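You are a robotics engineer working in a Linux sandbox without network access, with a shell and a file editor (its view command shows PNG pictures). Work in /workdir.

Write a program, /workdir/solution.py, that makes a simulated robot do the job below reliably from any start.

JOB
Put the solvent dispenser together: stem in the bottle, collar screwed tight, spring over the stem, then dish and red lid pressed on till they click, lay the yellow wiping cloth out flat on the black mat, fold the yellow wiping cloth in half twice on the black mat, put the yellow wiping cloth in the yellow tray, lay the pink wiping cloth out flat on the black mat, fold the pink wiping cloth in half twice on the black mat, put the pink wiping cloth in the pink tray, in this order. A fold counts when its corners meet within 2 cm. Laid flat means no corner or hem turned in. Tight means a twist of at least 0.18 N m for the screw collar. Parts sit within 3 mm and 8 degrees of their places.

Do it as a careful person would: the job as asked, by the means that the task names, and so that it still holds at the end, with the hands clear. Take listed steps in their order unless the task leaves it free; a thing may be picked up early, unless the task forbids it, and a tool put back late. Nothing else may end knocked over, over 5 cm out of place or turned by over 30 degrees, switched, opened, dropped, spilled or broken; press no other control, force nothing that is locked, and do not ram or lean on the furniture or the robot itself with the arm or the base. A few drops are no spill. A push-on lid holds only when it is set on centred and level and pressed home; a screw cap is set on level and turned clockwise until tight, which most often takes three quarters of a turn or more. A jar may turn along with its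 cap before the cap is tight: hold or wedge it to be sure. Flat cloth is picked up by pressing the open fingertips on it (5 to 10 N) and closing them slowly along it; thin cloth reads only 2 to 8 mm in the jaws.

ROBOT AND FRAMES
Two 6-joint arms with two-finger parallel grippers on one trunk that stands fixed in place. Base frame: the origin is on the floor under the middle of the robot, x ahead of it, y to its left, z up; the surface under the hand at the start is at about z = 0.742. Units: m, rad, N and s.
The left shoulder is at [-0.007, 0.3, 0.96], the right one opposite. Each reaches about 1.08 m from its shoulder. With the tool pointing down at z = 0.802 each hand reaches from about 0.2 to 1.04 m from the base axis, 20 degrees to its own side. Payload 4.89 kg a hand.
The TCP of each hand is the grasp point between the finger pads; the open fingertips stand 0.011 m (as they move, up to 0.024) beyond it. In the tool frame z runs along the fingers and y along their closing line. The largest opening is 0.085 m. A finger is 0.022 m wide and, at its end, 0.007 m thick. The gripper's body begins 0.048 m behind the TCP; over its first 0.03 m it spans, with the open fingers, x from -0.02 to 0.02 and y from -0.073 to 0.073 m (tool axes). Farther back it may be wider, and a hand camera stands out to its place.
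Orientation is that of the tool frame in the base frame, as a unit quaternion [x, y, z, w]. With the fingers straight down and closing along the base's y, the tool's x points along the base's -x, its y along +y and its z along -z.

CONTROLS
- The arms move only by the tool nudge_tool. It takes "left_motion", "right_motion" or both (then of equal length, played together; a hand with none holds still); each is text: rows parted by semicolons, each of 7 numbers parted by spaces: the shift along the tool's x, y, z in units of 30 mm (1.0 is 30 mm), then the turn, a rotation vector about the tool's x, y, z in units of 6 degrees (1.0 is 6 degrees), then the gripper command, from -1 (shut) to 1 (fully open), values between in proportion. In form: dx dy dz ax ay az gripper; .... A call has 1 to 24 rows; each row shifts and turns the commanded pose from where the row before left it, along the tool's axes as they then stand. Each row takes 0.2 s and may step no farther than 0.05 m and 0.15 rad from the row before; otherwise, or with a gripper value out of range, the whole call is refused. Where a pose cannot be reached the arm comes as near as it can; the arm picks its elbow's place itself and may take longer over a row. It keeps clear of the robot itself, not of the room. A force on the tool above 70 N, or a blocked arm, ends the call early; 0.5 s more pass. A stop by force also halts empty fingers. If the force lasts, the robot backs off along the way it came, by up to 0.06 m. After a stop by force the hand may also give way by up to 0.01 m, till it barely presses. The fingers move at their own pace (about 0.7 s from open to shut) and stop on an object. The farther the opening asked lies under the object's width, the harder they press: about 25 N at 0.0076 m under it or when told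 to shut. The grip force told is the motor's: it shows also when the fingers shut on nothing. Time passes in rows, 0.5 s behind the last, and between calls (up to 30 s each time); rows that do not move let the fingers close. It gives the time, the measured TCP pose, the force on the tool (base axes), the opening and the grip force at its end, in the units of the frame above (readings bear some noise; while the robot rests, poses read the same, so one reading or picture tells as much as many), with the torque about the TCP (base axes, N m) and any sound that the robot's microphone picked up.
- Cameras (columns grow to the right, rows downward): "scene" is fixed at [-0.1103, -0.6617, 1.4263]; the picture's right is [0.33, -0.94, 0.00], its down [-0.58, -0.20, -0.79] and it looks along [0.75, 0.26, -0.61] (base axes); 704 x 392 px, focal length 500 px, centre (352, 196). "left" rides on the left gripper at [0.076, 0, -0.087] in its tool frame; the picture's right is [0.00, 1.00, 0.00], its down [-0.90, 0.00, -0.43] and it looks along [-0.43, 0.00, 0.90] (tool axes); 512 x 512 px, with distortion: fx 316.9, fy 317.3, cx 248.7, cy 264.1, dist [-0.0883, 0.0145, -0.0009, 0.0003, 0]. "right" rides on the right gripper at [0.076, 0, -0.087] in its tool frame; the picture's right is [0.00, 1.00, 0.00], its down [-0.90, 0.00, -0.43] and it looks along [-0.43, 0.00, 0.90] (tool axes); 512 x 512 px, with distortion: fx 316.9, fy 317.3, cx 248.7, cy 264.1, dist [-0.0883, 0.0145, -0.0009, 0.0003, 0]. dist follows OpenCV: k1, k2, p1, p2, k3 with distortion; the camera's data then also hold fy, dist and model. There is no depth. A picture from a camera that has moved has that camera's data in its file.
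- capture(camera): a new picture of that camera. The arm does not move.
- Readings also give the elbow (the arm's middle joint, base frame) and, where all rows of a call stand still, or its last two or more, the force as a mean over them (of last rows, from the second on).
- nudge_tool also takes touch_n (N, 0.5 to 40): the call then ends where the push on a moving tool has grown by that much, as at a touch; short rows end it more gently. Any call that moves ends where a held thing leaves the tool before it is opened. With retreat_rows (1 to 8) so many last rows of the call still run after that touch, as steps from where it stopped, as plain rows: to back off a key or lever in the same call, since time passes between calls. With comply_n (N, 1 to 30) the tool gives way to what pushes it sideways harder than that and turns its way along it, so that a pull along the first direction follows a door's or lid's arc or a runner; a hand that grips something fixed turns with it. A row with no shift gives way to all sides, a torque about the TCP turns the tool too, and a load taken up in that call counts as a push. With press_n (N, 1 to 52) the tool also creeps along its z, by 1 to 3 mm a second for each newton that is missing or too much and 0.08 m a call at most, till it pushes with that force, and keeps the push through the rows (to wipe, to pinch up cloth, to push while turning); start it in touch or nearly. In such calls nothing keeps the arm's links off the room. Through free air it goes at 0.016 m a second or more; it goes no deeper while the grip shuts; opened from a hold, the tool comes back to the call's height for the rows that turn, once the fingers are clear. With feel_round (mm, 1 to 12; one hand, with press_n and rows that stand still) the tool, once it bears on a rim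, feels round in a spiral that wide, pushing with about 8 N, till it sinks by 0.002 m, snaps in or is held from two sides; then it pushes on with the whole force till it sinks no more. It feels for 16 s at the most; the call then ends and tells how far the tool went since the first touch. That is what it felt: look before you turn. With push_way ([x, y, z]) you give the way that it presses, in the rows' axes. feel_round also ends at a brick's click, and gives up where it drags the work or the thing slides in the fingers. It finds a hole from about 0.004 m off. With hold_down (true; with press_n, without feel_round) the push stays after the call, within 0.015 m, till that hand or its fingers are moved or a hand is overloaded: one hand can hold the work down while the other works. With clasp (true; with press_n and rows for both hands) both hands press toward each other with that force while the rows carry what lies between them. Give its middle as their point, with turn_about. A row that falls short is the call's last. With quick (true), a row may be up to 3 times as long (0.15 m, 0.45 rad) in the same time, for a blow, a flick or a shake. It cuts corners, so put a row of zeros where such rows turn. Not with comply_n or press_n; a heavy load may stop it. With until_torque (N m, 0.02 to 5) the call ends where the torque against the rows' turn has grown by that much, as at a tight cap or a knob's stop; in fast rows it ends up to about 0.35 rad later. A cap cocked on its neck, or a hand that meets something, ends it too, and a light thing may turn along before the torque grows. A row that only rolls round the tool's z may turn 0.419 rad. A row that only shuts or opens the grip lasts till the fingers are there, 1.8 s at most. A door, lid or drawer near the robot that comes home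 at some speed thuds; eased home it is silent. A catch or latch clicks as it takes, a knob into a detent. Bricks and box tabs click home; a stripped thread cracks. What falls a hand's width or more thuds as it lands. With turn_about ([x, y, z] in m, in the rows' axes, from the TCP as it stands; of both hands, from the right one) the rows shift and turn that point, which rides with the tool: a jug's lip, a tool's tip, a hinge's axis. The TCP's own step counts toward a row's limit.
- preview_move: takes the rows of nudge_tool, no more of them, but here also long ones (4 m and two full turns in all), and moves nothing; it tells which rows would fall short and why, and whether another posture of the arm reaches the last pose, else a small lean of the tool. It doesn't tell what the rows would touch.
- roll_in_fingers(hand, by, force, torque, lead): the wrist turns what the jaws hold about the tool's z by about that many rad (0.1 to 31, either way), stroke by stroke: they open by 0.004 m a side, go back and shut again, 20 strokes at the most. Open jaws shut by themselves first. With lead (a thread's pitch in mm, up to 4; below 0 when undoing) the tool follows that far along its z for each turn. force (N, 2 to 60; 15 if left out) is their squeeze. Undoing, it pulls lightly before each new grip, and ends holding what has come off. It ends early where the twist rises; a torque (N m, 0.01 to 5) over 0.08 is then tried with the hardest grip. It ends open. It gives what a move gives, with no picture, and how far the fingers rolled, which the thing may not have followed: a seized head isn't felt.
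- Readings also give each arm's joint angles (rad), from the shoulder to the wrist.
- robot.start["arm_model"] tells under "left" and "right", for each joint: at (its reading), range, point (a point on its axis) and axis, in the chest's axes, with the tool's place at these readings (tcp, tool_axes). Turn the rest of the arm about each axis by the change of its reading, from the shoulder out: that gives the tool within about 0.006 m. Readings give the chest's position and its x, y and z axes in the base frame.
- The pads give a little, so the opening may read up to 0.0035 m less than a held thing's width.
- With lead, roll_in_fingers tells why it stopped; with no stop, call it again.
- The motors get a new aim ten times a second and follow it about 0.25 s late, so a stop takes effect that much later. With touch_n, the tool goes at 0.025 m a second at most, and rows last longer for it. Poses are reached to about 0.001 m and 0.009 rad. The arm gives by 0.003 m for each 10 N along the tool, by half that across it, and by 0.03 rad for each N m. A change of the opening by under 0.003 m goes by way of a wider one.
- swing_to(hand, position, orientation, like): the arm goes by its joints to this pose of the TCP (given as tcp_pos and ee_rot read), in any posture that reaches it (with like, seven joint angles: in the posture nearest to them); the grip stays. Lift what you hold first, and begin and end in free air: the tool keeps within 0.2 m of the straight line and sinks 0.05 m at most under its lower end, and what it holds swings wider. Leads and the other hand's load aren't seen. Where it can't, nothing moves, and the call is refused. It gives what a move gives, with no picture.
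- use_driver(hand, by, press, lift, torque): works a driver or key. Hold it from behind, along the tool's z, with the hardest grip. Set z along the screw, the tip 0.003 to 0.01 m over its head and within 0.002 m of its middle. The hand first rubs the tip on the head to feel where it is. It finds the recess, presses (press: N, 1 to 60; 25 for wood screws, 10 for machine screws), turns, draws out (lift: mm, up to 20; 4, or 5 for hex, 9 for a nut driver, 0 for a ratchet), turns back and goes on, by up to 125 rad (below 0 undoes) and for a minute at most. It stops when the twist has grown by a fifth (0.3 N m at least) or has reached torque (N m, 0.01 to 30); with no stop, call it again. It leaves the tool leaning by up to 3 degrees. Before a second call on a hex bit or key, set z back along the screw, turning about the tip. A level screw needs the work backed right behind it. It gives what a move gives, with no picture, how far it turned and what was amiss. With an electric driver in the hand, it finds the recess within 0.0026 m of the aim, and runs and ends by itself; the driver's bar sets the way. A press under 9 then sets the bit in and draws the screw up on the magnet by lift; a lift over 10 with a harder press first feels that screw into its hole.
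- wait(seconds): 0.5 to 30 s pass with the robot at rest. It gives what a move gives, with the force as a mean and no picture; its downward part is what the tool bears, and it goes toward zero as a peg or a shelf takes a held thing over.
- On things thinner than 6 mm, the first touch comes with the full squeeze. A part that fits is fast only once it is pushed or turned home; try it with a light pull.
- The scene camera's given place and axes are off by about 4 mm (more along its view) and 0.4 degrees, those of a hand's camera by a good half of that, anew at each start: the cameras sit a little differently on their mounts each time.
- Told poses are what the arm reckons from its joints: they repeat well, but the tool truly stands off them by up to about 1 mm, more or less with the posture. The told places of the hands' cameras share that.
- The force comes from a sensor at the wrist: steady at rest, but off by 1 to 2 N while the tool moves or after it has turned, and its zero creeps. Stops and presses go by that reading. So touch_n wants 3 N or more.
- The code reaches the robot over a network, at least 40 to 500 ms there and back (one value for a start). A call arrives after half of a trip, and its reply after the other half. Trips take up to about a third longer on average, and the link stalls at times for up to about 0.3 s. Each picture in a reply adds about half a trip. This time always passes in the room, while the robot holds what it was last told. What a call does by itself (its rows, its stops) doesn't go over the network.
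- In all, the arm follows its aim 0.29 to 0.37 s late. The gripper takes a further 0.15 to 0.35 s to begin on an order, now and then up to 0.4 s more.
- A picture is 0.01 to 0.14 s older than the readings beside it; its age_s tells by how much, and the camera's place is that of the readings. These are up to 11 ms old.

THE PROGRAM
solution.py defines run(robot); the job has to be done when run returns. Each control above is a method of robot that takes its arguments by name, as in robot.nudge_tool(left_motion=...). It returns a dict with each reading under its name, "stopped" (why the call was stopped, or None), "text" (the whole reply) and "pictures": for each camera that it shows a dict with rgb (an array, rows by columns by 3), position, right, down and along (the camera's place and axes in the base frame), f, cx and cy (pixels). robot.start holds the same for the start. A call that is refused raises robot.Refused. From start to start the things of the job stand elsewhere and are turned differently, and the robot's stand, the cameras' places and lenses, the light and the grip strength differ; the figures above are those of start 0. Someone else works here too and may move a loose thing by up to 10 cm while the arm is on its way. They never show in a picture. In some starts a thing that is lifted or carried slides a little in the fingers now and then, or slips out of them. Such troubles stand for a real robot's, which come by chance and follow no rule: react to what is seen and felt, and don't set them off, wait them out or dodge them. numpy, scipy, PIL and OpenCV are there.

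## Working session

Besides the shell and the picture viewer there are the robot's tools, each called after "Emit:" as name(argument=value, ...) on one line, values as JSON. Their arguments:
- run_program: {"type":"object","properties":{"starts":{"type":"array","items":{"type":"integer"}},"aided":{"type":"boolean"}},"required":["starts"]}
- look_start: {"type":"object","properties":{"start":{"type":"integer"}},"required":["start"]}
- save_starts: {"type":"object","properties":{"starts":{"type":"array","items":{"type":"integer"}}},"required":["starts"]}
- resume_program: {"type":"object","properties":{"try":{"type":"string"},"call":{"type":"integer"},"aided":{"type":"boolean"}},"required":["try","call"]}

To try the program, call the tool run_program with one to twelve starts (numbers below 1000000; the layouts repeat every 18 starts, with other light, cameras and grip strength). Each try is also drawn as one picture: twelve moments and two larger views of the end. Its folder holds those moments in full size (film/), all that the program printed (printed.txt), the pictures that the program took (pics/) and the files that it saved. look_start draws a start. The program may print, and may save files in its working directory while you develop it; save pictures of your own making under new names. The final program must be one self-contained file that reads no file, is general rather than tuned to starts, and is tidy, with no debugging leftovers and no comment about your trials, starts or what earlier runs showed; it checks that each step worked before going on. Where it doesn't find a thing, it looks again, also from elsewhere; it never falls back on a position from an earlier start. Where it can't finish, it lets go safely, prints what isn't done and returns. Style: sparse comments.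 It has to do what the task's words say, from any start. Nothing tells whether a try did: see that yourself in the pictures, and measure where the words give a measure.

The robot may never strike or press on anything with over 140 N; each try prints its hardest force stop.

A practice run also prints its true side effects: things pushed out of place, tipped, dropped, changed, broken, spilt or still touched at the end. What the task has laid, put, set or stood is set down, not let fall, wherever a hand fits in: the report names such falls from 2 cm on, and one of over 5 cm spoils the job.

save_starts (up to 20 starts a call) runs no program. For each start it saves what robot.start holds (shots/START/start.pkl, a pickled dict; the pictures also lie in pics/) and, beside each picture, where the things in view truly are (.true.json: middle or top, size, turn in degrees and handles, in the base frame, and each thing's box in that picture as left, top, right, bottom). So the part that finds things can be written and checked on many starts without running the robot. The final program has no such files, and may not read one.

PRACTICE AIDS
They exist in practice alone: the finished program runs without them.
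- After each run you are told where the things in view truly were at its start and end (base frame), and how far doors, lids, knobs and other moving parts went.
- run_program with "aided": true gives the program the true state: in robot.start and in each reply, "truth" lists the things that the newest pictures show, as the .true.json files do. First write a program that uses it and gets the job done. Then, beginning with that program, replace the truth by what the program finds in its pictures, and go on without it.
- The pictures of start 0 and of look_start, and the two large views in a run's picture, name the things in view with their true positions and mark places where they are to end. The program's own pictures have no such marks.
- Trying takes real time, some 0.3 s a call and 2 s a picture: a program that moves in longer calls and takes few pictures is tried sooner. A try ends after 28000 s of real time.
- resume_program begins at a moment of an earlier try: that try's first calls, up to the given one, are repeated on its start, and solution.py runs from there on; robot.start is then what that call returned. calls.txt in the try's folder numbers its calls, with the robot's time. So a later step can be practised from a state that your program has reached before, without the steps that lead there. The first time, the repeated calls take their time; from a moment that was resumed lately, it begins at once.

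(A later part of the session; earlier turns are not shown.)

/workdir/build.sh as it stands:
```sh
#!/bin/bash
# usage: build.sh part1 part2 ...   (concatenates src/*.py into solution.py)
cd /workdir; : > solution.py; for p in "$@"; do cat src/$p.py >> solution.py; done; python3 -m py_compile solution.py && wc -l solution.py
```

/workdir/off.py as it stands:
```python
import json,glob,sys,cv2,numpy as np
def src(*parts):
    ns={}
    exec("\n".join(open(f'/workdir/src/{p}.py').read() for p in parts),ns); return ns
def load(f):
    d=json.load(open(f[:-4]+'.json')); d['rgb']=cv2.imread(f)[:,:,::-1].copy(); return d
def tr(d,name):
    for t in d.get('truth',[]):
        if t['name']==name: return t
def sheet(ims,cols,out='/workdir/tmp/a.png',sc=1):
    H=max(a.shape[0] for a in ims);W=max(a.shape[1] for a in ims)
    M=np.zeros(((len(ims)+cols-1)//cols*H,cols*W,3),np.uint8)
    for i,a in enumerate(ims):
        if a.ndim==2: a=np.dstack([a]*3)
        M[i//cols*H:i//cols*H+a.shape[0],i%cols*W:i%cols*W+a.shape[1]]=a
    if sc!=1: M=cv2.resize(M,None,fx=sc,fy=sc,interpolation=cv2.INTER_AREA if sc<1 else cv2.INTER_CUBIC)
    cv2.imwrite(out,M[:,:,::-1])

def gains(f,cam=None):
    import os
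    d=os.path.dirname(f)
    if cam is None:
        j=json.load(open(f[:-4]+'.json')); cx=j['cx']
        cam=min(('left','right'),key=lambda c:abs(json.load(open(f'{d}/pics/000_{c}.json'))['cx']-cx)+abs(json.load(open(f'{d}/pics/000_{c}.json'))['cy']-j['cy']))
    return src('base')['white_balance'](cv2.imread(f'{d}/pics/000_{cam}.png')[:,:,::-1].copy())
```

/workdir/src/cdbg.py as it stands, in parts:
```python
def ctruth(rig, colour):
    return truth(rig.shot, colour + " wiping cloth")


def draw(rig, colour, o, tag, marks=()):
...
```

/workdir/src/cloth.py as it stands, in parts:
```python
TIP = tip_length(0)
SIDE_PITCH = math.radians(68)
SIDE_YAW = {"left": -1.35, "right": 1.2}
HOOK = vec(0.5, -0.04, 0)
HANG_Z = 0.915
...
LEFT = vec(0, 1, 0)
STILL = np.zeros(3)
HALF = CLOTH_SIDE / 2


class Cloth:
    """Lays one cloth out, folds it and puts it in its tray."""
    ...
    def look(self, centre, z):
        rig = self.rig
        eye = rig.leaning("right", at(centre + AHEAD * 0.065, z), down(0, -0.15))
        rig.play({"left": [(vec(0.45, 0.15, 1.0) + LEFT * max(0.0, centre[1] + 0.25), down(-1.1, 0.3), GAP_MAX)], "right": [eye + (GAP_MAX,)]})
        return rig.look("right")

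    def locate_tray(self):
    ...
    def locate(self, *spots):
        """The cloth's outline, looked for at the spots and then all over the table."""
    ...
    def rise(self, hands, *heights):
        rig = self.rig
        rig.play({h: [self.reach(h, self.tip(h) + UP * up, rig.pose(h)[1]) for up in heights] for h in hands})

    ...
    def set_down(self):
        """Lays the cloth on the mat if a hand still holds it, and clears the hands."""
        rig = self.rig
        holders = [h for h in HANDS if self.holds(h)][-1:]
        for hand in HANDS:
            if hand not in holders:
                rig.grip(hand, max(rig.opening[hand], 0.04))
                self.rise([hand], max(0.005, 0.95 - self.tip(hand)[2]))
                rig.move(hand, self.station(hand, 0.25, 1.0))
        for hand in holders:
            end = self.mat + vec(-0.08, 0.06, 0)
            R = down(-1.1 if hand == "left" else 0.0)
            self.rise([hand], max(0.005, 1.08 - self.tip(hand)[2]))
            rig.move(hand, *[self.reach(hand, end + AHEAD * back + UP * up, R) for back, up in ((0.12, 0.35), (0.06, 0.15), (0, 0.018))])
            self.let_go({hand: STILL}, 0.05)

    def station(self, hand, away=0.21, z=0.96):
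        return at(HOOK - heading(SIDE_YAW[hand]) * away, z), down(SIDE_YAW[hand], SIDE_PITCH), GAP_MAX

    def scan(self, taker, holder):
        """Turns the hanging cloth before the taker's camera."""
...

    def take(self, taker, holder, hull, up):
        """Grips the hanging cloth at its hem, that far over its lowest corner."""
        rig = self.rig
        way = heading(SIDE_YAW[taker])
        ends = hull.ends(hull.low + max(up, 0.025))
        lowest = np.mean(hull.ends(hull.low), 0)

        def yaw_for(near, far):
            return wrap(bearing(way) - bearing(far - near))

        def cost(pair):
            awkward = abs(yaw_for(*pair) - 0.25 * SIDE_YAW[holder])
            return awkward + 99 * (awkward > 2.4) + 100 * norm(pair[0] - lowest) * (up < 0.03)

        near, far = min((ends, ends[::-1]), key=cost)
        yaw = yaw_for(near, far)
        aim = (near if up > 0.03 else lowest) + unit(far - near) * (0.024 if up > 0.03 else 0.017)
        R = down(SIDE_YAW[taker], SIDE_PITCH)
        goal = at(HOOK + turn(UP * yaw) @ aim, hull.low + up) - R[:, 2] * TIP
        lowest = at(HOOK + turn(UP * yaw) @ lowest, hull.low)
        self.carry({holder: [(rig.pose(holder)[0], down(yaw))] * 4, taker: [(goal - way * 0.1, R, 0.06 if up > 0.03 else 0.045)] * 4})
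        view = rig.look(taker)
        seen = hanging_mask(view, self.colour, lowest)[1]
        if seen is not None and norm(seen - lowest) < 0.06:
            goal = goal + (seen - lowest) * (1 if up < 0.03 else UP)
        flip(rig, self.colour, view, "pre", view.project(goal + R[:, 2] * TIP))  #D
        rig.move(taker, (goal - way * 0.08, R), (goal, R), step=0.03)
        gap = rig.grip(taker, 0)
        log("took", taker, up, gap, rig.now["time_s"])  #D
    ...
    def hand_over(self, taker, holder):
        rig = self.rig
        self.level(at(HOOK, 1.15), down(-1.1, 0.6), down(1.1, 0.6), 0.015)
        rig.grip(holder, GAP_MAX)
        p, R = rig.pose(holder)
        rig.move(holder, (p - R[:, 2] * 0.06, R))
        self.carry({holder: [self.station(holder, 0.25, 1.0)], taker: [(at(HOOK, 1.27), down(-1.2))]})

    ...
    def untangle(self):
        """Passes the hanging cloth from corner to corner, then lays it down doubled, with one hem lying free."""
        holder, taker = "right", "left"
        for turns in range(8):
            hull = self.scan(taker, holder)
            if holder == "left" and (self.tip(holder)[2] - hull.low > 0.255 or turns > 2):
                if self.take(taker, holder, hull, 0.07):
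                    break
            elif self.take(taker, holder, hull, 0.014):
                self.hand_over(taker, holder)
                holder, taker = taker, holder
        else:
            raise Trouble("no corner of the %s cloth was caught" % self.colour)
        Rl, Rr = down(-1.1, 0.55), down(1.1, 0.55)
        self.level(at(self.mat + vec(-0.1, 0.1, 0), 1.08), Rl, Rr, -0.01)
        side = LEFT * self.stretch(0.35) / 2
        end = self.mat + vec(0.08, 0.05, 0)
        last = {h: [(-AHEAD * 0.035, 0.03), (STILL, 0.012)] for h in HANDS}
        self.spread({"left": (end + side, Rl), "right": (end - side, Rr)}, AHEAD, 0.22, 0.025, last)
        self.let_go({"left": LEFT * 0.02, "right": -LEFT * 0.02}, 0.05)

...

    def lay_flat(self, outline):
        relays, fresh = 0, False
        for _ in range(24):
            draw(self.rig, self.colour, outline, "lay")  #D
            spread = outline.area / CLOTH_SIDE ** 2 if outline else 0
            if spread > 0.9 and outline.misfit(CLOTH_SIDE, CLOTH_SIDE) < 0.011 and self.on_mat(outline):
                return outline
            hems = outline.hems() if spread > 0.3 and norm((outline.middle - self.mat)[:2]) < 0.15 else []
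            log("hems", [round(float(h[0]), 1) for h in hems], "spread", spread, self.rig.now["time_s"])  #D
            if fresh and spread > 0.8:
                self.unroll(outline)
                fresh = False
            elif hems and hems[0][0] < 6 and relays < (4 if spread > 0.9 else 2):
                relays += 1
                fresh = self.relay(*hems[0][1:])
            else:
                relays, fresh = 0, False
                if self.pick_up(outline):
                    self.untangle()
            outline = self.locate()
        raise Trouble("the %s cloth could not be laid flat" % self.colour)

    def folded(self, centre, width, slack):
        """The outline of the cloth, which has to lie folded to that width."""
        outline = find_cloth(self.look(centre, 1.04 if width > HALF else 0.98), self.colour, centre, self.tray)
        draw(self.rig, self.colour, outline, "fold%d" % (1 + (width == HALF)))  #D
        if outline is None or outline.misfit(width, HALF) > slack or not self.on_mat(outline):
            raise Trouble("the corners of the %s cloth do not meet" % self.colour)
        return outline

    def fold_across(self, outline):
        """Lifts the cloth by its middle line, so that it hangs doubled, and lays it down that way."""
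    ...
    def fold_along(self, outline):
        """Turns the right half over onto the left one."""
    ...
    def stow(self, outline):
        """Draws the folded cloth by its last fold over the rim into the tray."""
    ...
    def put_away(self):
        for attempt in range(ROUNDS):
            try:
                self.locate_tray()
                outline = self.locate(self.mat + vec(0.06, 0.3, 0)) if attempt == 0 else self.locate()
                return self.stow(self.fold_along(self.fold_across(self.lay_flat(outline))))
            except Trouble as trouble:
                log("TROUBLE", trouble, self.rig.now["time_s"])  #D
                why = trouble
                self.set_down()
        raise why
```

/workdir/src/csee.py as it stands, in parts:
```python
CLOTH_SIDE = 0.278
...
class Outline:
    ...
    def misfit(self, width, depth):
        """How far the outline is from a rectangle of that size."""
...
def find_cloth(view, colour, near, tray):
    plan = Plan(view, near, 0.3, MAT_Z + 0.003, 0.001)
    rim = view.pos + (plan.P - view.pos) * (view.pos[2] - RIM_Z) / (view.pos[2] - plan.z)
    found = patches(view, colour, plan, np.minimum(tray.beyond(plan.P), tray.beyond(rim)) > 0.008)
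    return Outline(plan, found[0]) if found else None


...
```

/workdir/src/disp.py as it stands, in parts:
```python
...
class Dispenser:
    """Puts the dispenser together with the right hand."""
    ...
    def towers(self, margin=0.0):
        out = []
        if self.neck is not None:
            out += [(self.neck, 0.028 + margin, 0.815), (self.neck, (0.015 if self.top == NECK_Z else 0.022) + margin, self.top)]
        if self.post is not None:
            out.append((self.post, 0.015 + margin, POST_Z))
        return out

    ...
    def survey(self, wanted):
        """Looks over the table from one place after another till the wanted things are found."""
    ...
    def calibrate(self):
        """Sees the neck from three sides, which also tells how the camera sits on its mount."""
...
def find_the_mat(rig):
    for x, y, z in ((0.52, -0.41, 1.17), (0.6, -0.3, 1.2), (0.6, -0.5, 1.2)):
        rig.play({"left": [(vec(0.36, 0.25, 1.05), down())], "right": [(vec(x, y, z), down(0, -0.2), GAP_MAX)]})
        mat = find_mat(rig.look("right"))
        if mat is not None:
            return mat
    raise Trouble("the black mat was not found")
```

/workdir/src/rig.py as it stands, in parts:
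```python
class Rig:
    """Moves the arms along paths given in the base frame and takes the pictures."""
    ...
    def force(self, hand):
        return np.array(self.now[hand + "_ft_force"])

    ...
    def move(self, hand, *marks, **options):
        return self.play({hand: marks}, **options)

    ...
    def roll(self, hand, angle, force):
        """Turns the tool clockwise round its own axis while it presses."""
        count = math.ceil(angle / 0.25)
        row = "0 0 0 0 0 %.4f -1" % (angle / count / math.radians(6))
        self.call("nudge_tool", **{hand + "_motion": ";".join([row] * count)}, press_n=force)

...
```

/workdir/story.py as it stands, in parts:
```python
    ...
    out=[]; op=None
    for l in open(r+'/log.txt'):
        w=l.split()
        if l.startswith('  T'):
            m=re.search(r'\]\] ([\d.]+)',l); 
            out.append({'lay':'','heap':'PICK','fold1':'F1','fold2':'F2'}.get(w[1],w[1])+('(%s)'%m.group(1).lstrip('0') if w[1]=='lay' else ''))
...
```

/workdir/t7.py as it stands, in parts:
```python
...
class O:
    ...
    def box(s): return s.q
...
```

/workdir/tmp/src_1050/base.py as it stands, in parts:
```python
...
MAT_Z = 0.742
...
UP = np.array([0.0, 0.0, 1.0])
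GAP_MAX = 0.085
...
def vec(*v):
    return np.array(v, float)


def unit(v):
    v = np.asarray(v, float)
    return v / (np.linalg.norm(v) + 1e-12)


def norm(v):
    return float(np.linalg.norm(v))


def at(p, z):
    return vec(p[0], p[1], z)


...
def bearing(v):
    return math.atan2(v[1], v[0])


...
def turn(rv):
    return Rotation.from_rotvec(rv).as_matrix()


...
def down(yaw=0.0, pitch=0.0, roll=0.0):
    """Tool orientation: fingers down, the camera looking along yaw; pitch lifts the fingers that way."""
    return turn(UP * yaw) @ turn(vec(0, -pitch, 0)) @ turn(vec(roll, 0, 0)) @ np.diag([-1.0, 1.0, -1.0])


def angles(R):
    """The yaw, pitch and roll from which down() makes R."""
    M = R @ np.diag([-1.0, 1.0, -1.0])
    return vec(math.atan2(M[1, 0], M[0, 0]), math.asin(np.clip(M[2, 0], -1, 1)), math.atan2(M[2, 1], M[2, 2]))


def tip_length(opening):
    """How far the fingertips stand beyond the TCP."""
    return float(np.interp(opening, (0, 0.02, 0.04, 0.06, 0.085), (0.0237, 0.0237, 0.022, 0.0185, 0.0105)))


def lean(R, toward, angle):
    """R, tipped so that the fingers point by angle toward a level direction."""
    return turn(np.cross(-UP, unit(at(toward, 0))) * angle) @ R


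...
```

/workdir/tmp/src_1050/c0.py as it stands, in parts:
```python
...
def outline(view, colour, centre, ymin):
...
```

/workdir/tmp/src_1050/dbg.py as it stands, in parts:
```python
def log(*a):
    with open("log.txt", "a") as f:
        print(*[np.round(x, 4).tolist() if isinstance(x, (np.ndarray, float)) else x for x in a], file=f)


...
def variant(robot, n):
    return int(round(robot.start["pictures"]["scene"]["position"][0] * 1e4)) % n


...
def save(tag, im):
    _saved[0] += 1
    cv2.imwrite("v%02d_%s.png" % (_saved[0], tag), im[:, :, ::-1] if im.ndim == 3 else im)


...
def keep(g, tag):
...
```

View /workdir/tmp/a.png

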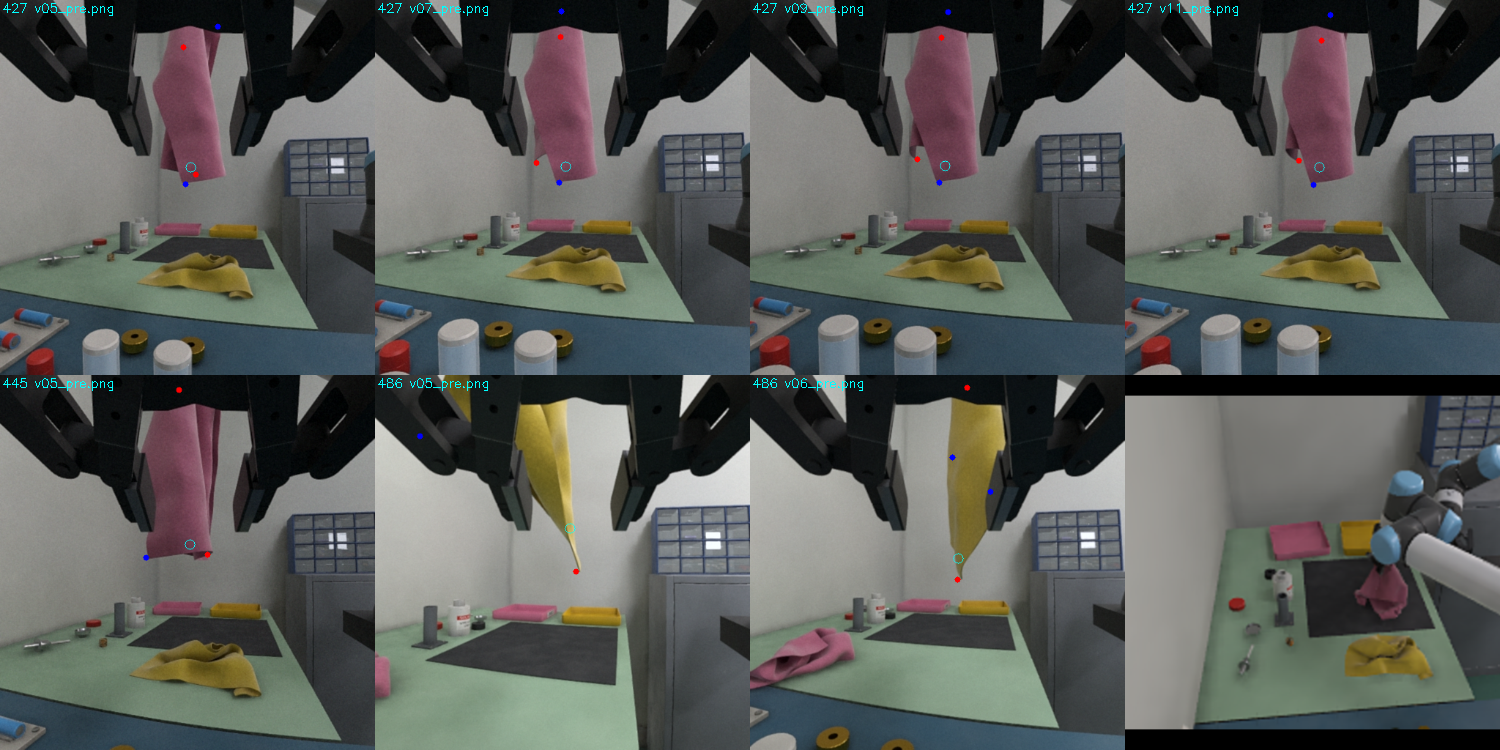

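```bash
mkdir -p /workdir/toy && cd /workdir/toy && cat > toy.py <<'E'
import mujoco, numpy as np, math, time, cv2
L=.278
def build(N=15,young=3e4,thick=.0012,mu_mat=.7,mu_c=.5,mu_f=1.2,rad=.001,mass=.02,dt=.002,sol=.006):
    s=L/(N-1)
    xml=f'''<mujoco><option timestep="{dt}" integrator="implicitfast" solver="CG" iterations="60" tolerance="1e-7" cone="elliptic" impratio="3"/><size memory="200M"/>
<worldbody><geom name="mat" type="plane" size="1 1 .1" friction="{mu_mat}" solref="{sol} 1"/>
<flexcomp name="c" type="grid" count="{N} {N} 1" spacing="{s} {s} {s}" dim="2" radius="{rad}" mass="{mass}" pos="0 0 0">
<edge equality="true" solref="{sol} 1" damping="0.002"/><elasticity young="{young}" poisson="0" thickness="{thick}" elastic2d="bend" damping="1e-3"/>
<contact selfcollide="auto" friction="{mu_c}" solref="{sol} 1" solimp=".95 .99 .001" internal="false"/></flexcomp>
<body name="h" pos="0 0 0" gravcomp="1"><inertial pos="0 0 0" mass="1" diaginertia=".003 .003 .003"/>
<joint name="x" type="slide" axis="1 0 0" damping="150"/><joint name="y" type="slide" axis="0 1 0" damping="150"/><joint name="z" type="slide" axis="0 0 1" damping="110"/>
<joint name="w" axis="0 0 1" damping="1"/><joint name="r" axis="1 0 0" damping="1"/><joint name="p" axis="0 1 0" damping="1"/>
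<body name="f0" gravcomp="1"><joint name="f0" type="slide" axis="0 -1 0" damping="40" armature=".1"/><geom type="box" size=".011 .0033 .019" pos="0 -.0033 .019" mass=".02" friction="{mu_f}" solref=".004 1" solimp=".95 .99 .001" priority="1"/></body>
<body name="f1" gravcomp="1"><joint name="f1" type="slide" axis="0 1 0" damping="40" armature=".1"/><geom type="box" size=".011 .0033 .019" pos="0 .0033 .019" mass=".02" friction="{mu_f}" solref=".004 1" solimp=".95 .99 .001" priority="1"/></body>
</body></worldbody><equality><joint joint1="f0" joint2="f1" solref=".004 1"/></equality>
<actuator><position joint="x" kp="6600"/><position joint="y" kp="6600"/><position joint="z" kp="3300"/><position joint="w" kp="33"/><position joint="r" kp="33"/><position joint="p" kp="33"/>
<position joint="f0" kp="6000" forcerange="-25 25"/><position joint="f1" kp="6000" forcerange="-25 25"/></actuator></mujoco>'''
    return mujoco.MjModel.from_xml_string(xml)
class Toy:
    def __init__(s,N=15,**k):
        s.m=build(N,**k); s.d=mujoco.MjData(s.m); s.N=N; s.n=N*N
        s.j=[s.m.joint(n).qposadr[0] for n in('x','y','z','w','r','p','f0','f1')]
        mujoco.mj_forward(s.m,s.d); s.rest=s.d.flexvert_xpos.copy()
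        s.adr=np.array([s.m.jnt_qposadr[s.m.body_jntadr[b]] for b in s.m.flex_vertbodyid])
        s.put([0,-.3,.1,0,0,0,.04])
    def put(s,c):
        s.c=np.array(c,float); v=np.r_[s.c[:6],s.c[6]/2,s.c[6]/2]; s.d.qpos[s.j]=v; s.d.ctrl[:]=v
    def place(s,P):
        for k in range(3): s.d.qpos[s.adr+k]=P[:,k]-s.rest[:,k]
        s.d.qvel[:]=0; mujoco.mj_forward(s.m,s.d)
    def V(s): return s.d.flexvert_xpos.reshape(s.N,s.N,3).copy()
    def go(s,c,T,press=None):
        c=np.array(c,float); c0=s.c.copy(); n=int(T/s.m.opt.timestep)
        for i in range(n):
            v=c0+(c-c0)*(i+1)/n
            if press: v[2]=s.d.qpos[s.j[2]]-press/3300
            s.d.ctrl[:]=np.r_[v[:6],v[6]/2-.003*(v[6]<1e-4),v[6]/2-.003*(v[6]<1e-4)]
            mujoco.mj_step(s.m,s.d)
        s.c=v
    def gap(s): return s.d.qpos[s.j[6]]+s.d.qpos[s.j[7]]
    def doubled(s,shear=0,rng=None):
        P=s.rest.copy(); top=P[:,0]<-1e-6
        P[:,2]=np.where(top,.0036,np.where(abs(P[:,0])<1e-6,.002,.0011)); P[:,0]=abs(P[:,0])
        P[top,1]+=shear*P[top,0]/.139
        if rng is not None: P[:,2]+=rng.uniform(0,.0004,len(P))
        s.place(P); s.go(s.c,.5)
    def side(s,i0,i1,y0=-.16,y1=-.04,H=.05,sc=3500):
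        im=np.full((int(H*sc)+10,int((y1-y0)*sc),3),255,np.uint8); V=s.V()
        px=lambda p:(int((p[1]-y0)*sc),int((H-p[2])*sc))
        cv2.line(im,px((0,y0,0)),px((0,y1,0)),(0,0,0),1)
        for i,c in((i0,(255,0,0)),(i1,(0,0,255))):
            for a,b in zip(V[i],V[i,1:]): cv2.line(im,px(a),px(b),c,2); cv2.circle(im,px(a),4,c,-1)
        for g in (s.m.ngeom-2,s.m.ngeom-1):
            R=s.d.geom_xmat[g].reshape(3,3); q=[px(s.d.geom_xpos[g]+R@np.array([0,a*.0033,b*.019])) for a,b in((-1,-1),(1,-1),(1,1),(-1,1))]
            cv2.polylines(im,[np.array(q)],True,(0,120,0),1)
        return im
    def top(s,sc=1100,x0=-.05,x1=.2,y0=-.17,y1=.17):
        im=np.full((int((x1-x0)*sc),int((y1-y0)*sc),3),40,np.uint8); P=s.d.flexvert_xpos; E=s.m.flex_elem.reshape(-1,3)
        for e in E[np.argsort(P[E][:,:,2].mean(1))]:
            n=np.cross(P[e[1]]-P[e[0]],P[e[2]]-P[e[0]]); n/=np.linalg.norm(n)*np.sign(n[2]+1e-9); l=.5+.5*(n@np.array([.4,.4,.82]))
            col=np.array((250,120,120) if s.rest[e,0].mean()<0 else (120,160,250))*l
            q=np.array([((y1-p[1])*sc,(x1-p[0])*sc) for p in P[e]]).astype(int); cv2.fillPoly(im,[q],tuple(col.tolist())); cv2.polylines(im,[q],True,tuple((col*.8).tolist()))
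        return im
def scoop(t,travel,rolls,press=8,err=0,x=.07,pics=None,edge=-.139):
    def pose(k,z):
        r=rolls(k) if callable(rolls) else rolls[0]+(rolls[1]-rolls[0])*k; o=travel*(1-k)
        y=edge+err+travel*k-.006
        return [x,y+o/2*math.cos(r),z+.0066*math.sin(r)+o/2*math.sin(r),0,r,0,o]
    t.put(pose(0,.02)); t.go(pose(0,0),.4); t.go(pose(0,0),.3,press)
    for k in (.17,.33,.5,.67,.83,1,1):
        t.go(pose(k,0),.2,press)
        if pics is not None and k!=.17: pics.append(t.side(3,11))
    return t.gap()
if __name__=='__main__':
    import sys; sys.path.insert(0,'..'); from off import sheet
    ims=[]
    for rolls in ((.12,.35),(.06,.14),(.03,.08),(.2,.3)):
        t0=time.time(); t=Toy(); t.doubled(rng=np.random.default_rng(0)); p=[]
        g=scoop(t,.045,rolls,pics=p); c=t.c.copy(); c[2]+=.03; t.go(c,.6); p.append(t.side(3,11))
        print(rolls,g,t.gap(),time.time()-t0,t.d.time,t.d.ncon); ims+=[p[i] for i in (0,2,4,6)]
    sheet(ims,4)
E
timeout 500 python3 toy.py
```

```text
(0.12, 0.35) -2.2836171188889795e-05 -2.5963422035444388e-05 7.267626762390137 3.199999999999869 124
(0.06, 0.14) -2.334654499547257e-05 -2.73397893674106e-05 8.494535684585571 3.199999999999869 104
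(0.03, 0.08) -2.1835369206957118e-05 -2.7337095938666204e-05 7.333492279052734 3.199999999999869 122
(0.2, 0.3) -2.5992790840082438e-05 -2.467950284733651e-05 7.039623022079468 3.199999999999869 111
```

View /workdir/tmp/a.png

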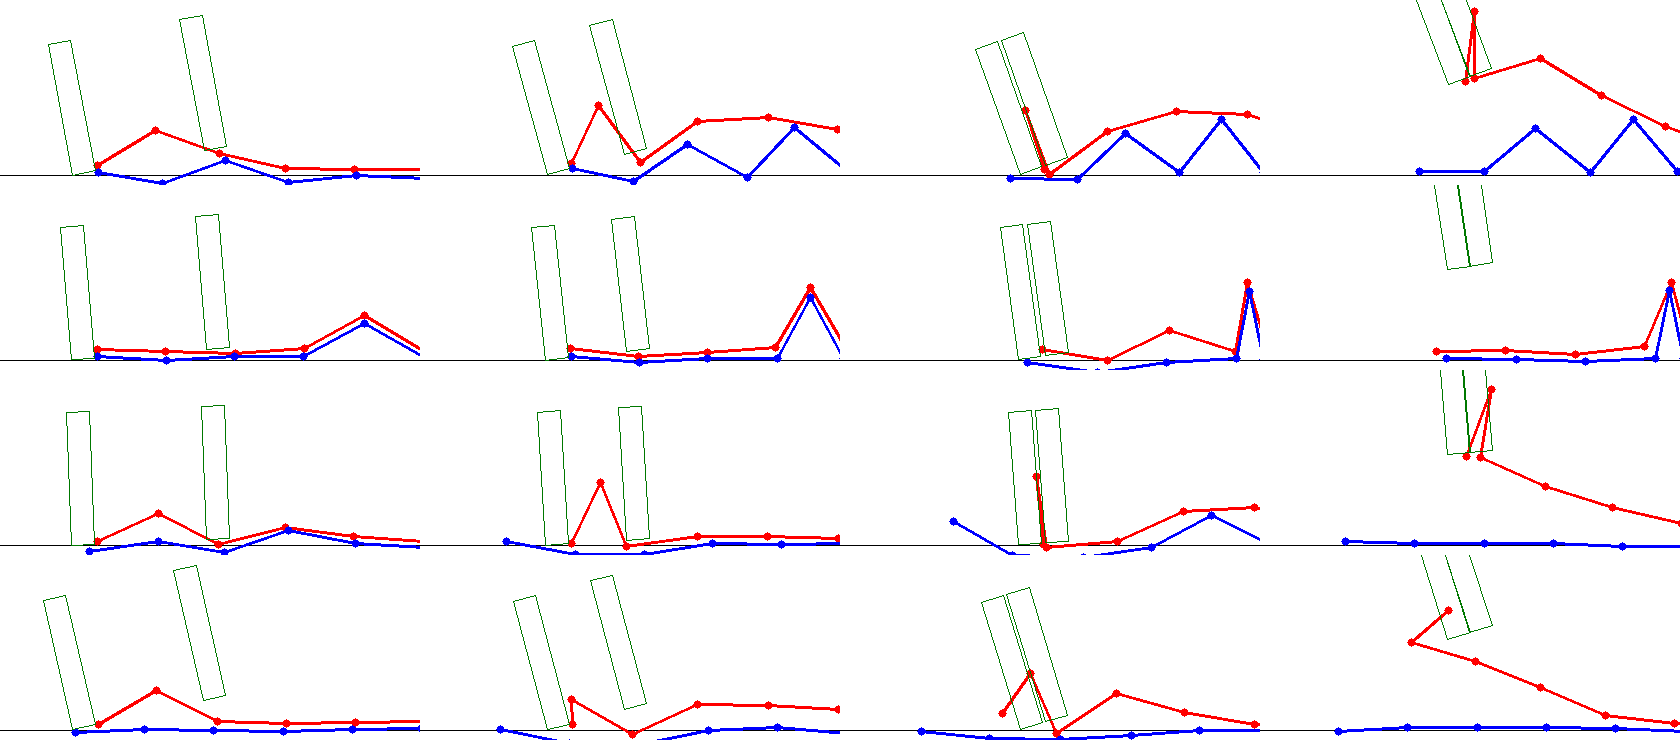

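```bash
cd /workdir
python3 - <<'E'
import glob,re,os
from off import *
ims=[]
for r in sorted(glob.glob('runs/030*')):
    fs=sorted(glob.glob(r+'/v*_lay.png'),key=lambda f:int(re.search(r'/v(\d+)',f).group(1)))
    L=open(r+'/log.txt').read().split('\n'); idx=[i for i,l in enumerate(L) if l.startswith('  T lay')]
    for f,i in zip(fs,idx):
        op=float(re.search(r'\]\] ([\d.]+)',L[i]).group(1))
        if op>=.96 and L[i+1].startswith('misfit') and not L[i+3].startswith('unroll'):
            C=np.array(eval(L[i][8:L[i].index(']]')+2])); sides=np.linalg.norm(C-np.roll(C,-1,0),axis=1)
            print(r[-3:],os.path.basename(f)[1:3],op,np.round(sides*1000),L[i].split(']]')[1].split()[1],L[i+1][7:],'REJ' if L[i+2].startswith('hems') else '')
            a=cv2.imread(f)[:,:,::-1][110:-110,110:-110]; a=cv2.resize(a,(300,300),interpolation=cv2.INTER_AREA); cv2.putText(a,'%s %s %.2f'%(r[-3:],os.path.basename(f)[1:3],op),(2,12),0,.42,(0,255,255),1); ims.append(a)
sheet(ims,5)
E
```

```text
427 27 0.98 [273. 264. 274. 269.] 0.753 short [9.0, 7.0, 15.0, 5.0] long [1.0, 1.0] dent 7 area 0.9685 True REJ
427 31 0.98 [272. 273. 271. 272.] 0.75 short [6.0, 9.0, 5.0, 6.0] long [2.0, 3.0] dent 3 area 0.9842 True 
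450 12 0.99 [273. 268. 273. 269.] 0.752 short [8.0, 2.0, 9.0, 6.0] long [6.0, 2.0] dent 1 area 0.9852 True 
463 12 0.98 [277. 273. 270. 274.] 0.752 short [8.0, 6.0, 1.0, 5.0] long [2.0, 4.0] dent 1 area 0.9936 True 
468 42 0.98 [272. 272. 271. 277.] 0.752 short [9.0, 9.0, 5.0, 10.0] long [1.0, -2.0] dent 2 area 0.9675 True 
481 12 1.0 [273. 275. 278. 273.] 0.749 short [7.0, 2.0, 4.0, 6.0] long [1.0, 2.0] dent 2 area 0.9866 True 
481 32 0.99 [274. 272. 276. 271.] 0.752 short [8.0, 4.0, 9.0, 4.0] long [3.0, 2.0] dent 4 area 0.9799 True 
486 13 0.99 [275. 271. 268. 272.] 0.753 short [3.0, 7.0, 11.0, 8.0] long [1.0, 1.0] dent 1 area 0.9811 True REJ
486 17 1.0 [274. 269. 272. 273.] 0.753 short [4.0, 7.0, 7.0, 10.0] long [2.0, 0.0] dent 2 area 0.9847 True 
486 60 0.98 [270. 263. 271. 274.] 0.759 short [10.0, 7.0, 7.0, 9.0] long [1.0, 0.0] dent 1 area 0.9738 True 
499 14 0.98 [270. 266. 268. 271.] 0.751 short [8.0, 9.0, 12.0, 11.0] long [3.0, 4.0] dent 0 area 0.9865 True REJ
499 18 1.0 [275. 270. 273. 274.] 0.75 short [5.0, 4.0, 9.0, 6.0] long [5.0, 4.0] dent 0 area 1.0007 True 
499 60 0.96 [267. 273. 262. 272.] 0.754 short [4.0, 18.0, 3.0, 15.0] long [2.0, 4.0] dent 3 area 0.9787 True REJ
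499 72 0.98 [271. 267. 271. 274.] 0.753 short [6.0, 9.0, 8.0, 4.0] long [3.0, 4.0] dent 4 area 0.996 True 
517 12 0.98 [271. 272. 272. 275.] 0.751 short [9.0, 6.0, 9.0, 11.0] long [0.0, 3.0] dent 1 area 0.9687 True 
517 40 0.98 [275. 266. 275. 268.] 0.752 short [11.0, 8.0, 12.0, 4.0] long [2.0, 0.0] dent 2 area 0.96 True REJ
517 44 0.98 [275. 269. 273. 269.] 0.753 short [9.0, 8.0, 10.0, 6.0] long [-0.0, 1.0] dent 2 area 0.9746 True 
522 26 0.98 [271. 272. 272. 273.] 0.75 short [6.0, 9.0, 7.0, 8.0] long [2.0, -1.0] dent 2 area 0.9692 True 
522 50 0.98 [272. 273. 274. 271.] 0.75 short [7.0, 8.0, 7.0, 8.0] long [1.0, 1.0] dent 1 area 0.9707 True 
540 12 0.98 [275. 276. 272. 269.] 0.75 short [3.0, 9.0, 10.0, 5.0] long [3.0, 2.0] dent 3 area 0.9726 True 
540 50 0.98 [271. 276. 269. 271.] 0.751 short [7.0, 8.0, 11.0, 4.0] long [-0.0, 2.0] dent 1 area 0.9759 True 
```

View /workdir/tmp/a.png

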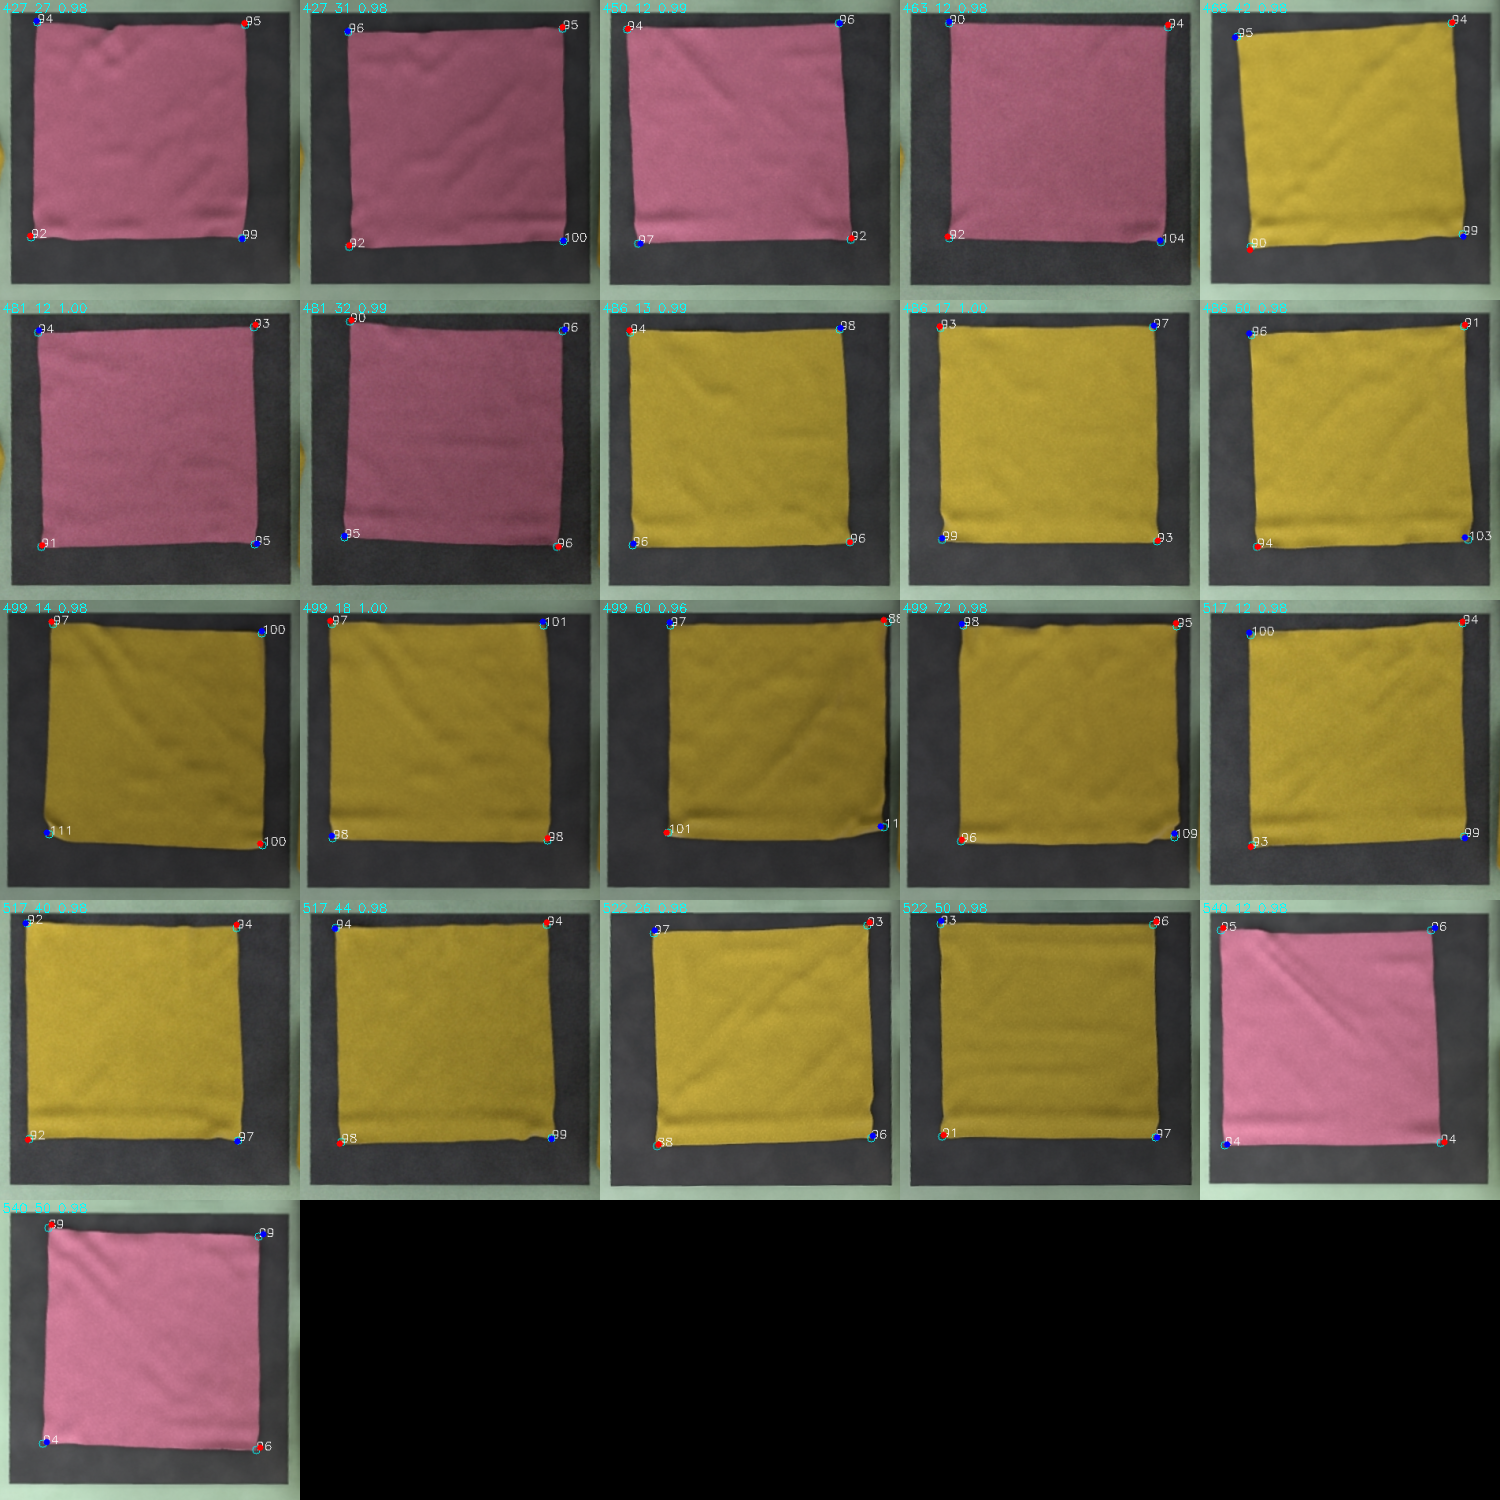

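```bash
cd /workdir && python3 - <<'E'
s=open('src/cloth.py').read()
def rep(a,b):
    global s
    assert s.count(a)==1,(s.count(a),a); s=s.replace(a,b)
rep('HOOK = vec(0.5, -0.04, 0)','HOOK = vec(0.53, -0.04, 0)')
rep('''                rig.move(hand, self.station(hand, 0.25, 1.0))
        for hand in holders:
            end = self.mat + vec(-0.08, 0.06, 0)
''','''                rig.move(hand, PARK[hand])
        for hand in holders:
            end = self.mat + vec(-0.08, 0.09, 0)
''')
rep('HALF = CLOTH_SIDE / 2\n','''HALF = CLOTH_SIDE / 2
PARK = {"left": (vec(0.45, 0.15, 1.0), down(-1.1, 0.3), GAP_MAX), "right": (vec(0.5, -0.7, 1.05), down(), GAP_MAX)}
''')
rep('''[(vec(0.45, 0.15, 1.0) + LEFT * max(0.0, centre[1] + 0.25), down(-1.1, 0.3), GAP_MAX)]''','''[(PARK["left"][0] + LEFT * max(0.0, centre[1] + 0.25),) + PARK["left"][1:]]''')
rep('''    def take(self, taker, holder, hull, up):
        """Grips the hanging cloth at its hem, that far over its lowest corner."""''','''    def take(self, taker, holder, hull, up, misses):
        """Grips the hanging cloth at its hem, that far over its lowest corner; after misses, deeper and at a slant."""''')
rep('''        yaw = yaw_for(near, far)
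        aim = (near if up > 0.03 else lowest) + unit(far - near) * (0.024 if up > 0.03 else 0.017)
        R = down(SIDE_YAW[taker], SIDE_PITCH)
        goal = at(HOOK + turn(UP * yaw) @ aim, hull.low + up) - R[:, 2] * TIP
''','''        yaw = yaw_for(near, far)
        yaw -= math.copysign(0.7, yaw) * (misses == 2)
        aim, depth = (near, 0.024) if up > 0.03 else (lowest, 0.017)
        R = down(SIDE_YAW[taker], SIDE_PITCH)
        goal = at(HOOK + turn(UP * yaw) @ aim, hull.low + up + 0.003 * misses) + way * (depth + 0.011 * misses) - R[:, 2] * TIP
''')
rep('R, 0.06 if up > 0.03 else 0.045)] * 4})','R, min(GAP_MAX, (0.06 if up > 0.03 else 0.045) + 0.02 * misses))] * 4})')
rep('''        holder, taker = "right", "left"
        for turns in range(8):
            hull = self.scan(taker, holder)
            if holder == "left" and (self.tip(holder)[2] - hull.low > 0.255 or turns > 2):
                if self.take(taker, holder, hull, 0.07):
                    break
            elif self.take(taker, holder, hull, 0.014):
                self.hand_over(taker, holder)
                holder, taker = taker, holder
        else:
''','''        holder, taker = "right", "left"
        passes = misses = 0
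        while misses < 4:
            hull = self.scan(taker, holder)
            last = holder == "left" and (self.tip(holder)[2] - hull.low > 0.255 or passes > 2)
            if not self.take(taker, holder, hull, 0.07 if last else 0.014, misses):
                misses += 1
            elif last:
                break
            else:
                self.hand_over(taker, holder)
                holder, taker, passes, misses = taker, holder, passes + 1, 0
        else:
''')
rep('''    def lay_flat(self, outline):
        relays, fresh = 0, False
''','''    def lay_flat(self, outline, relays):
        fresh = False
''')
rep('outline.misfit(CLOTH_SIDE, CLOTH_SIDE) < 0.011','outline.misfit(CLOTH_SIDE, CLOTH_SIDE) < 0.0135')
rep('if spread > 0.3 and norm','if spread > 0.44 and norm')
rep('''self.stow(self.fold_along(self.fold_across(self.lay_flat(outline))))''','''self.stow(self.fold_along(self.fold_across(self.lay_flat(outline, 2 * (attempt > 0)))))''')
open('src/cloth.py','w').write(s)
E
cat > src/x14.py <<'E'


def test_scoop(c, outline, side, lift, cap, press, travel=0.045):
    rig = c.rig
    nl, nr, fr, fl = outline.box()
    across = unit(nl + fl - nr - fr)
    edge, into = ((nr + fr) / 2, across) if side > 0 else ((nl + fl) / 2, -across)
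    flat = down(bearing(across) - math.pi / 2)

    def pose(k, z):
        opening = travel * (1 - k)
        roll = min(cap, lift / (opening + 0.007))
        R = lean(flat, into, roll)
        pad = at(edge + into * (travel * k - 0.006), z + 0.007 * math.sin(roll))
        return pad + side * R[:, 1] * opening / 2 - R[:, 2] * tip_length(opening), R, opening

    p, R, _ = pose(0, MAT_Z)
    rig.move("right", (p + UP * 0.07, R, travel), (p + UP * 0.015, R), (p + UP * 0.015, R), (p + UP * 0.015, R))
    t0, f0 = np.array(rig.now["right_torque"]), rig.force("right")
    rig.move("right", (p - UP * 0.004, R), step=0.005, touch_n=5)
    z = MAT_Z + rig.pose("right")[0][2] - p[2]
    info = ["touch %.1f" % (1000 * (z - MAT_Z))]
    for shares in ((0, 0, 0), (0.17, 0.33, 0.5), (0.67, 0.83, 1, 1, 1)):
        rig.move("right", *[pose(k, z) for k in shares], press_n=press)
        z += rig.pose("right")[0][2] - pose(shares[-1], z)[0][2]
        info.append("z%.1f T%.3f F%.1f r%.3f g%.1f|" % (1000 * (z - MAT_Z), side * (rig.now["right_torque"][0] - t0[0]), (rig.force("right") - f0)[2], angles(rig.pose("right")[1])[2], 1000 * rig.gap("right")))
    middle = at((nl + nr + fr + fl) / 4, MAT_Z)
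    radius = norm(nl - nr) / 2 - travel + 0.006

    def on_arc(k):
        R = lean(flat, into, cap - 0.5 * k)
        tip = middle - into * radius * math.cos(k * math.pi) + UP * (0.8 * radius * math.sin(k * math.pi) + 0.004 + 0.011 * k)
        return tip - R[:, 2] * TIP, R

    rig.move("right", *[on_arc(k) for k in np.array((1, 2, 4, 6, 8, 8)) / 18])
    v = rig.look("right")
    t = ctruth(rig, c.colour)
    keep(rig, "mid")
    save("mid", v.rgb)
    C = np.array(t["own_corners"]) if t else np.zeros((4, 3))
    C = C[np.argsort(C @ into)][:2]
    log("TEST", side, lift, cap, press, *info, "gap", rig.gap("right"), "corners", np.round(1000 * (C - c.tip("right")) * vec(1, side, 1)).astype(int).tolist(), rig.now["time_s"])
    rig.move("right", *[on_arc(k) for k in np.array((6, 4, 2, 1)) / 18])
    p, R = rig.pose("right")
    low = at(edge - into * 0.002, MAT_Z + 0.006) - R[:, 2] * TIP
    rig.move("right", (low, R), step=0.015)
    rig.move("right", *[(low - into * 0.016 * k, R, 0.03 * k) for k in (0.25, 0.5, 0.75, 1, 1)])
    c.rise(["right"], 0.03, 0.12)


def run(robot):
    rig = Rig(robot)
    n = variant(robot, 72)
    colour = ("yellow", "pink")[n % 2]
    plain = rig.call

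    def call(name, **args):
        if rig.now["time_s"] > 400:
            raise SystemError
        return plain(name, **args)
    rig.call = call
    try:
        mat = find_the_mat(rig)
        log(colour, "mat", mat)
        d = Dispenser(rig, mat)
        d.survey(())
        d.calibrate()
        c = Cloth(rig, mat, colour, d.towers())
        c.folded = lambda centre, width, slack: Cloth.folded(c, centre, width, 0.03)
        for attempt in range(4):
            try:
                c.locate_tray()
                o = c.fold_across(c.lay_flat(c.locate(mat + vec(0.06, 0.3, 0)) if attempt == 0 else c.locate(), 0))
                for i in range(12):
                    test_scoop(c, o, (1, -1)[i % 2], *((0.003, 0.14, 8), (0.003, 0.3, 16), (0.002, 0.14, 16), (0.0042, 0.2, 16))[(n // 2 + i + i // 4) % 4])
                    o = find_cloth(c.look(o.middle, 1.0), colour, o.middle, c.tray)
                    draw(rig, colour, o, "fold1")
                break
            except Trouble as t:
                log("TROUBLE", t, rig.now["time_s"])
                c.set_down()
    except (Trouble, SystemError) as t:
        log("FAILED", t)
E
./build.sh base see csee rig dbg cdbg disp cloth p x14 && cat t7.py mock.py | head -90
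```

```text
1803 solution.py
from mock import *
import time
ns=src('base','see','csee','rig','dbg','cdbg','disp','cloth','p'); globals().update(ns)
for k in ('keep','draw','scene','flip','peek_tray','corners_now'): ns[k]=lambda *a,**k:None
class O:
    whole=True
    def __init__(s,c,w,d,a=0):
        s.q=c+np.array([(-d/2,w/2,0),(-d/2,-w/2,0),(d/2,-w/2,0),(d/2,w/2,0)])@turn(UP*a).T; s.middle=c
    def box(s): return s.q
    quad=box
os.makedirs('/workdir/tmp/m',exist_ok=True)
for n,mat in ((0,vec(.6,-.435,.742)),(13,vec(.55,-.485,.742)),(11,vec(.65,-.435,.742)),(1,vec(.55,-.335,.742))):
    r=Fake(n,'/workdir/runs/016_start162/s27_lay3.png'); r.min=.004; os.chdir('/workdir/tmp/m')
    rig=Rig(r); rig.wall=mat[0]+.445; c=Cloth(rig,mat,'yellow',[])
    c.folded=lambda centre,w,s: (c.look(centre,1.0),O(centre,w,HALF))[1]
    c.locate_tray=lambda: c.look(c.tray.middle,.99)
    def T(tag,f,*a):
        t=r.t; w=time.process_time()
        try: x=f(*a); print(n,tag,'ok %.0fs cpu %.1f lean %.2f'%(r.t-t,time.process_time()-w,angles(rig.pose('left')[1])[1]),end=' | '); return x
        except Trouble as e: print(n,tag,'TROUBLE',e,end=' | ')
    for dx,dy in ((0,0),(0.06,0.3),(0.22,0.25),(0.05,-0.25),(0.25,-0.1),(-0.05,0.5)): c.look(mat+vec(dx,dy,0),1.12)
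    for dx,dy in ((0.05,-0.29),(0.18,-0.29),(-0.08,-0.29),(0.05,-0.15),(0.05,0.3)): c.look(mat+vec(dx,dy,0),1.14)
    for a in (-.4,0,.5,1.0):
        c.look(mat,1.12); m=mat+vec(-.06,0,0); T('relay%.1f'%a,c.relay,m+heading(a+math.pi/2)*.14,m-heading(a+math.pi/2)*.14)
    c.look(mat,1.12); T('unroll',c.unroll,O(mat+vec(-.03,0,0),.278,.27))
    c.look(mat,1.12); o=T('f1',c.fold_across,O(mat+vec(.025,-.02,0),.278,.278))
    for dx in (-.08,.2):
        c.tray=Tray(np.array([mat+vec(dx,-.29,0)+heading(math.radians(53+90*k))*.134 for k in range(4)]))
        p=T('f2',c.fold_along,o); T('stow',c.stow,p)
    rig.grip('left',0); T('setdown',c.set_down); rig.grip('right',0); T('setdown',c.set_down)
    print()
import pickle,os,copy
from off import *
from scipy.spatial.transform import Rotation as Rot
class Fake:
    class Refused(Exception): pass
    def __init__(s,n,pic):
        s.start=pickle.load(open(f'/workdir/shots/{n}/start.pkl','rb')); s.now={k:v for k,v in s.start.items() if k!='pictures'}; s.pic=load(pic); s.t=0
        s.now['text']=''; s.now['stopped']=None
    def nudge_tool(s,**a):
        n=dict(s.now)
        for h in ('left','right'):
            if h+'_motion' not in a: continue
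            p=np.array(n[h+'_tcp_pos']); R=Rot.from_quat(n[h+'_ee_rot']).as_matrix()
            rows=[list(map(float,r.split())) for r in a[h+'_motion'].split(';')]
            assert len(rows)<=24
            for r in rows:
                d=np.array(r[:3])*.03; w=np.array(r[3:6])*np.radians(6); k=3 if a.get('quick') else 1
                if np.linalg.norm(d)>.05*k or np.linalg.norm(w)>(.419 if np.linalg.norm(d)+np.abs(w[:2]).sum()<1e-9 else .15*k): raise s.Refused(str(r))
                p=p+R@d; R=R@Rot.from_rotvec(w).as_matrix()
            n[h+'_tcp_pos']=np.round(p,4).tolist(); n[h+'_ee_rot']=Rot.from_matrix(R).as_quat().tolist(); n[h+'_finger_gap']=max(getattr(s,'min',.003),(r[6]+1)*.0425)
        s.t+=.2*len(rows)+.7; n['time_s']=round(s.t,1); s.now=n; return n
    def capture(s,camera):
        return dict(s.now,pictures={camera:s.pic},truth=s.pic['truth'])
```

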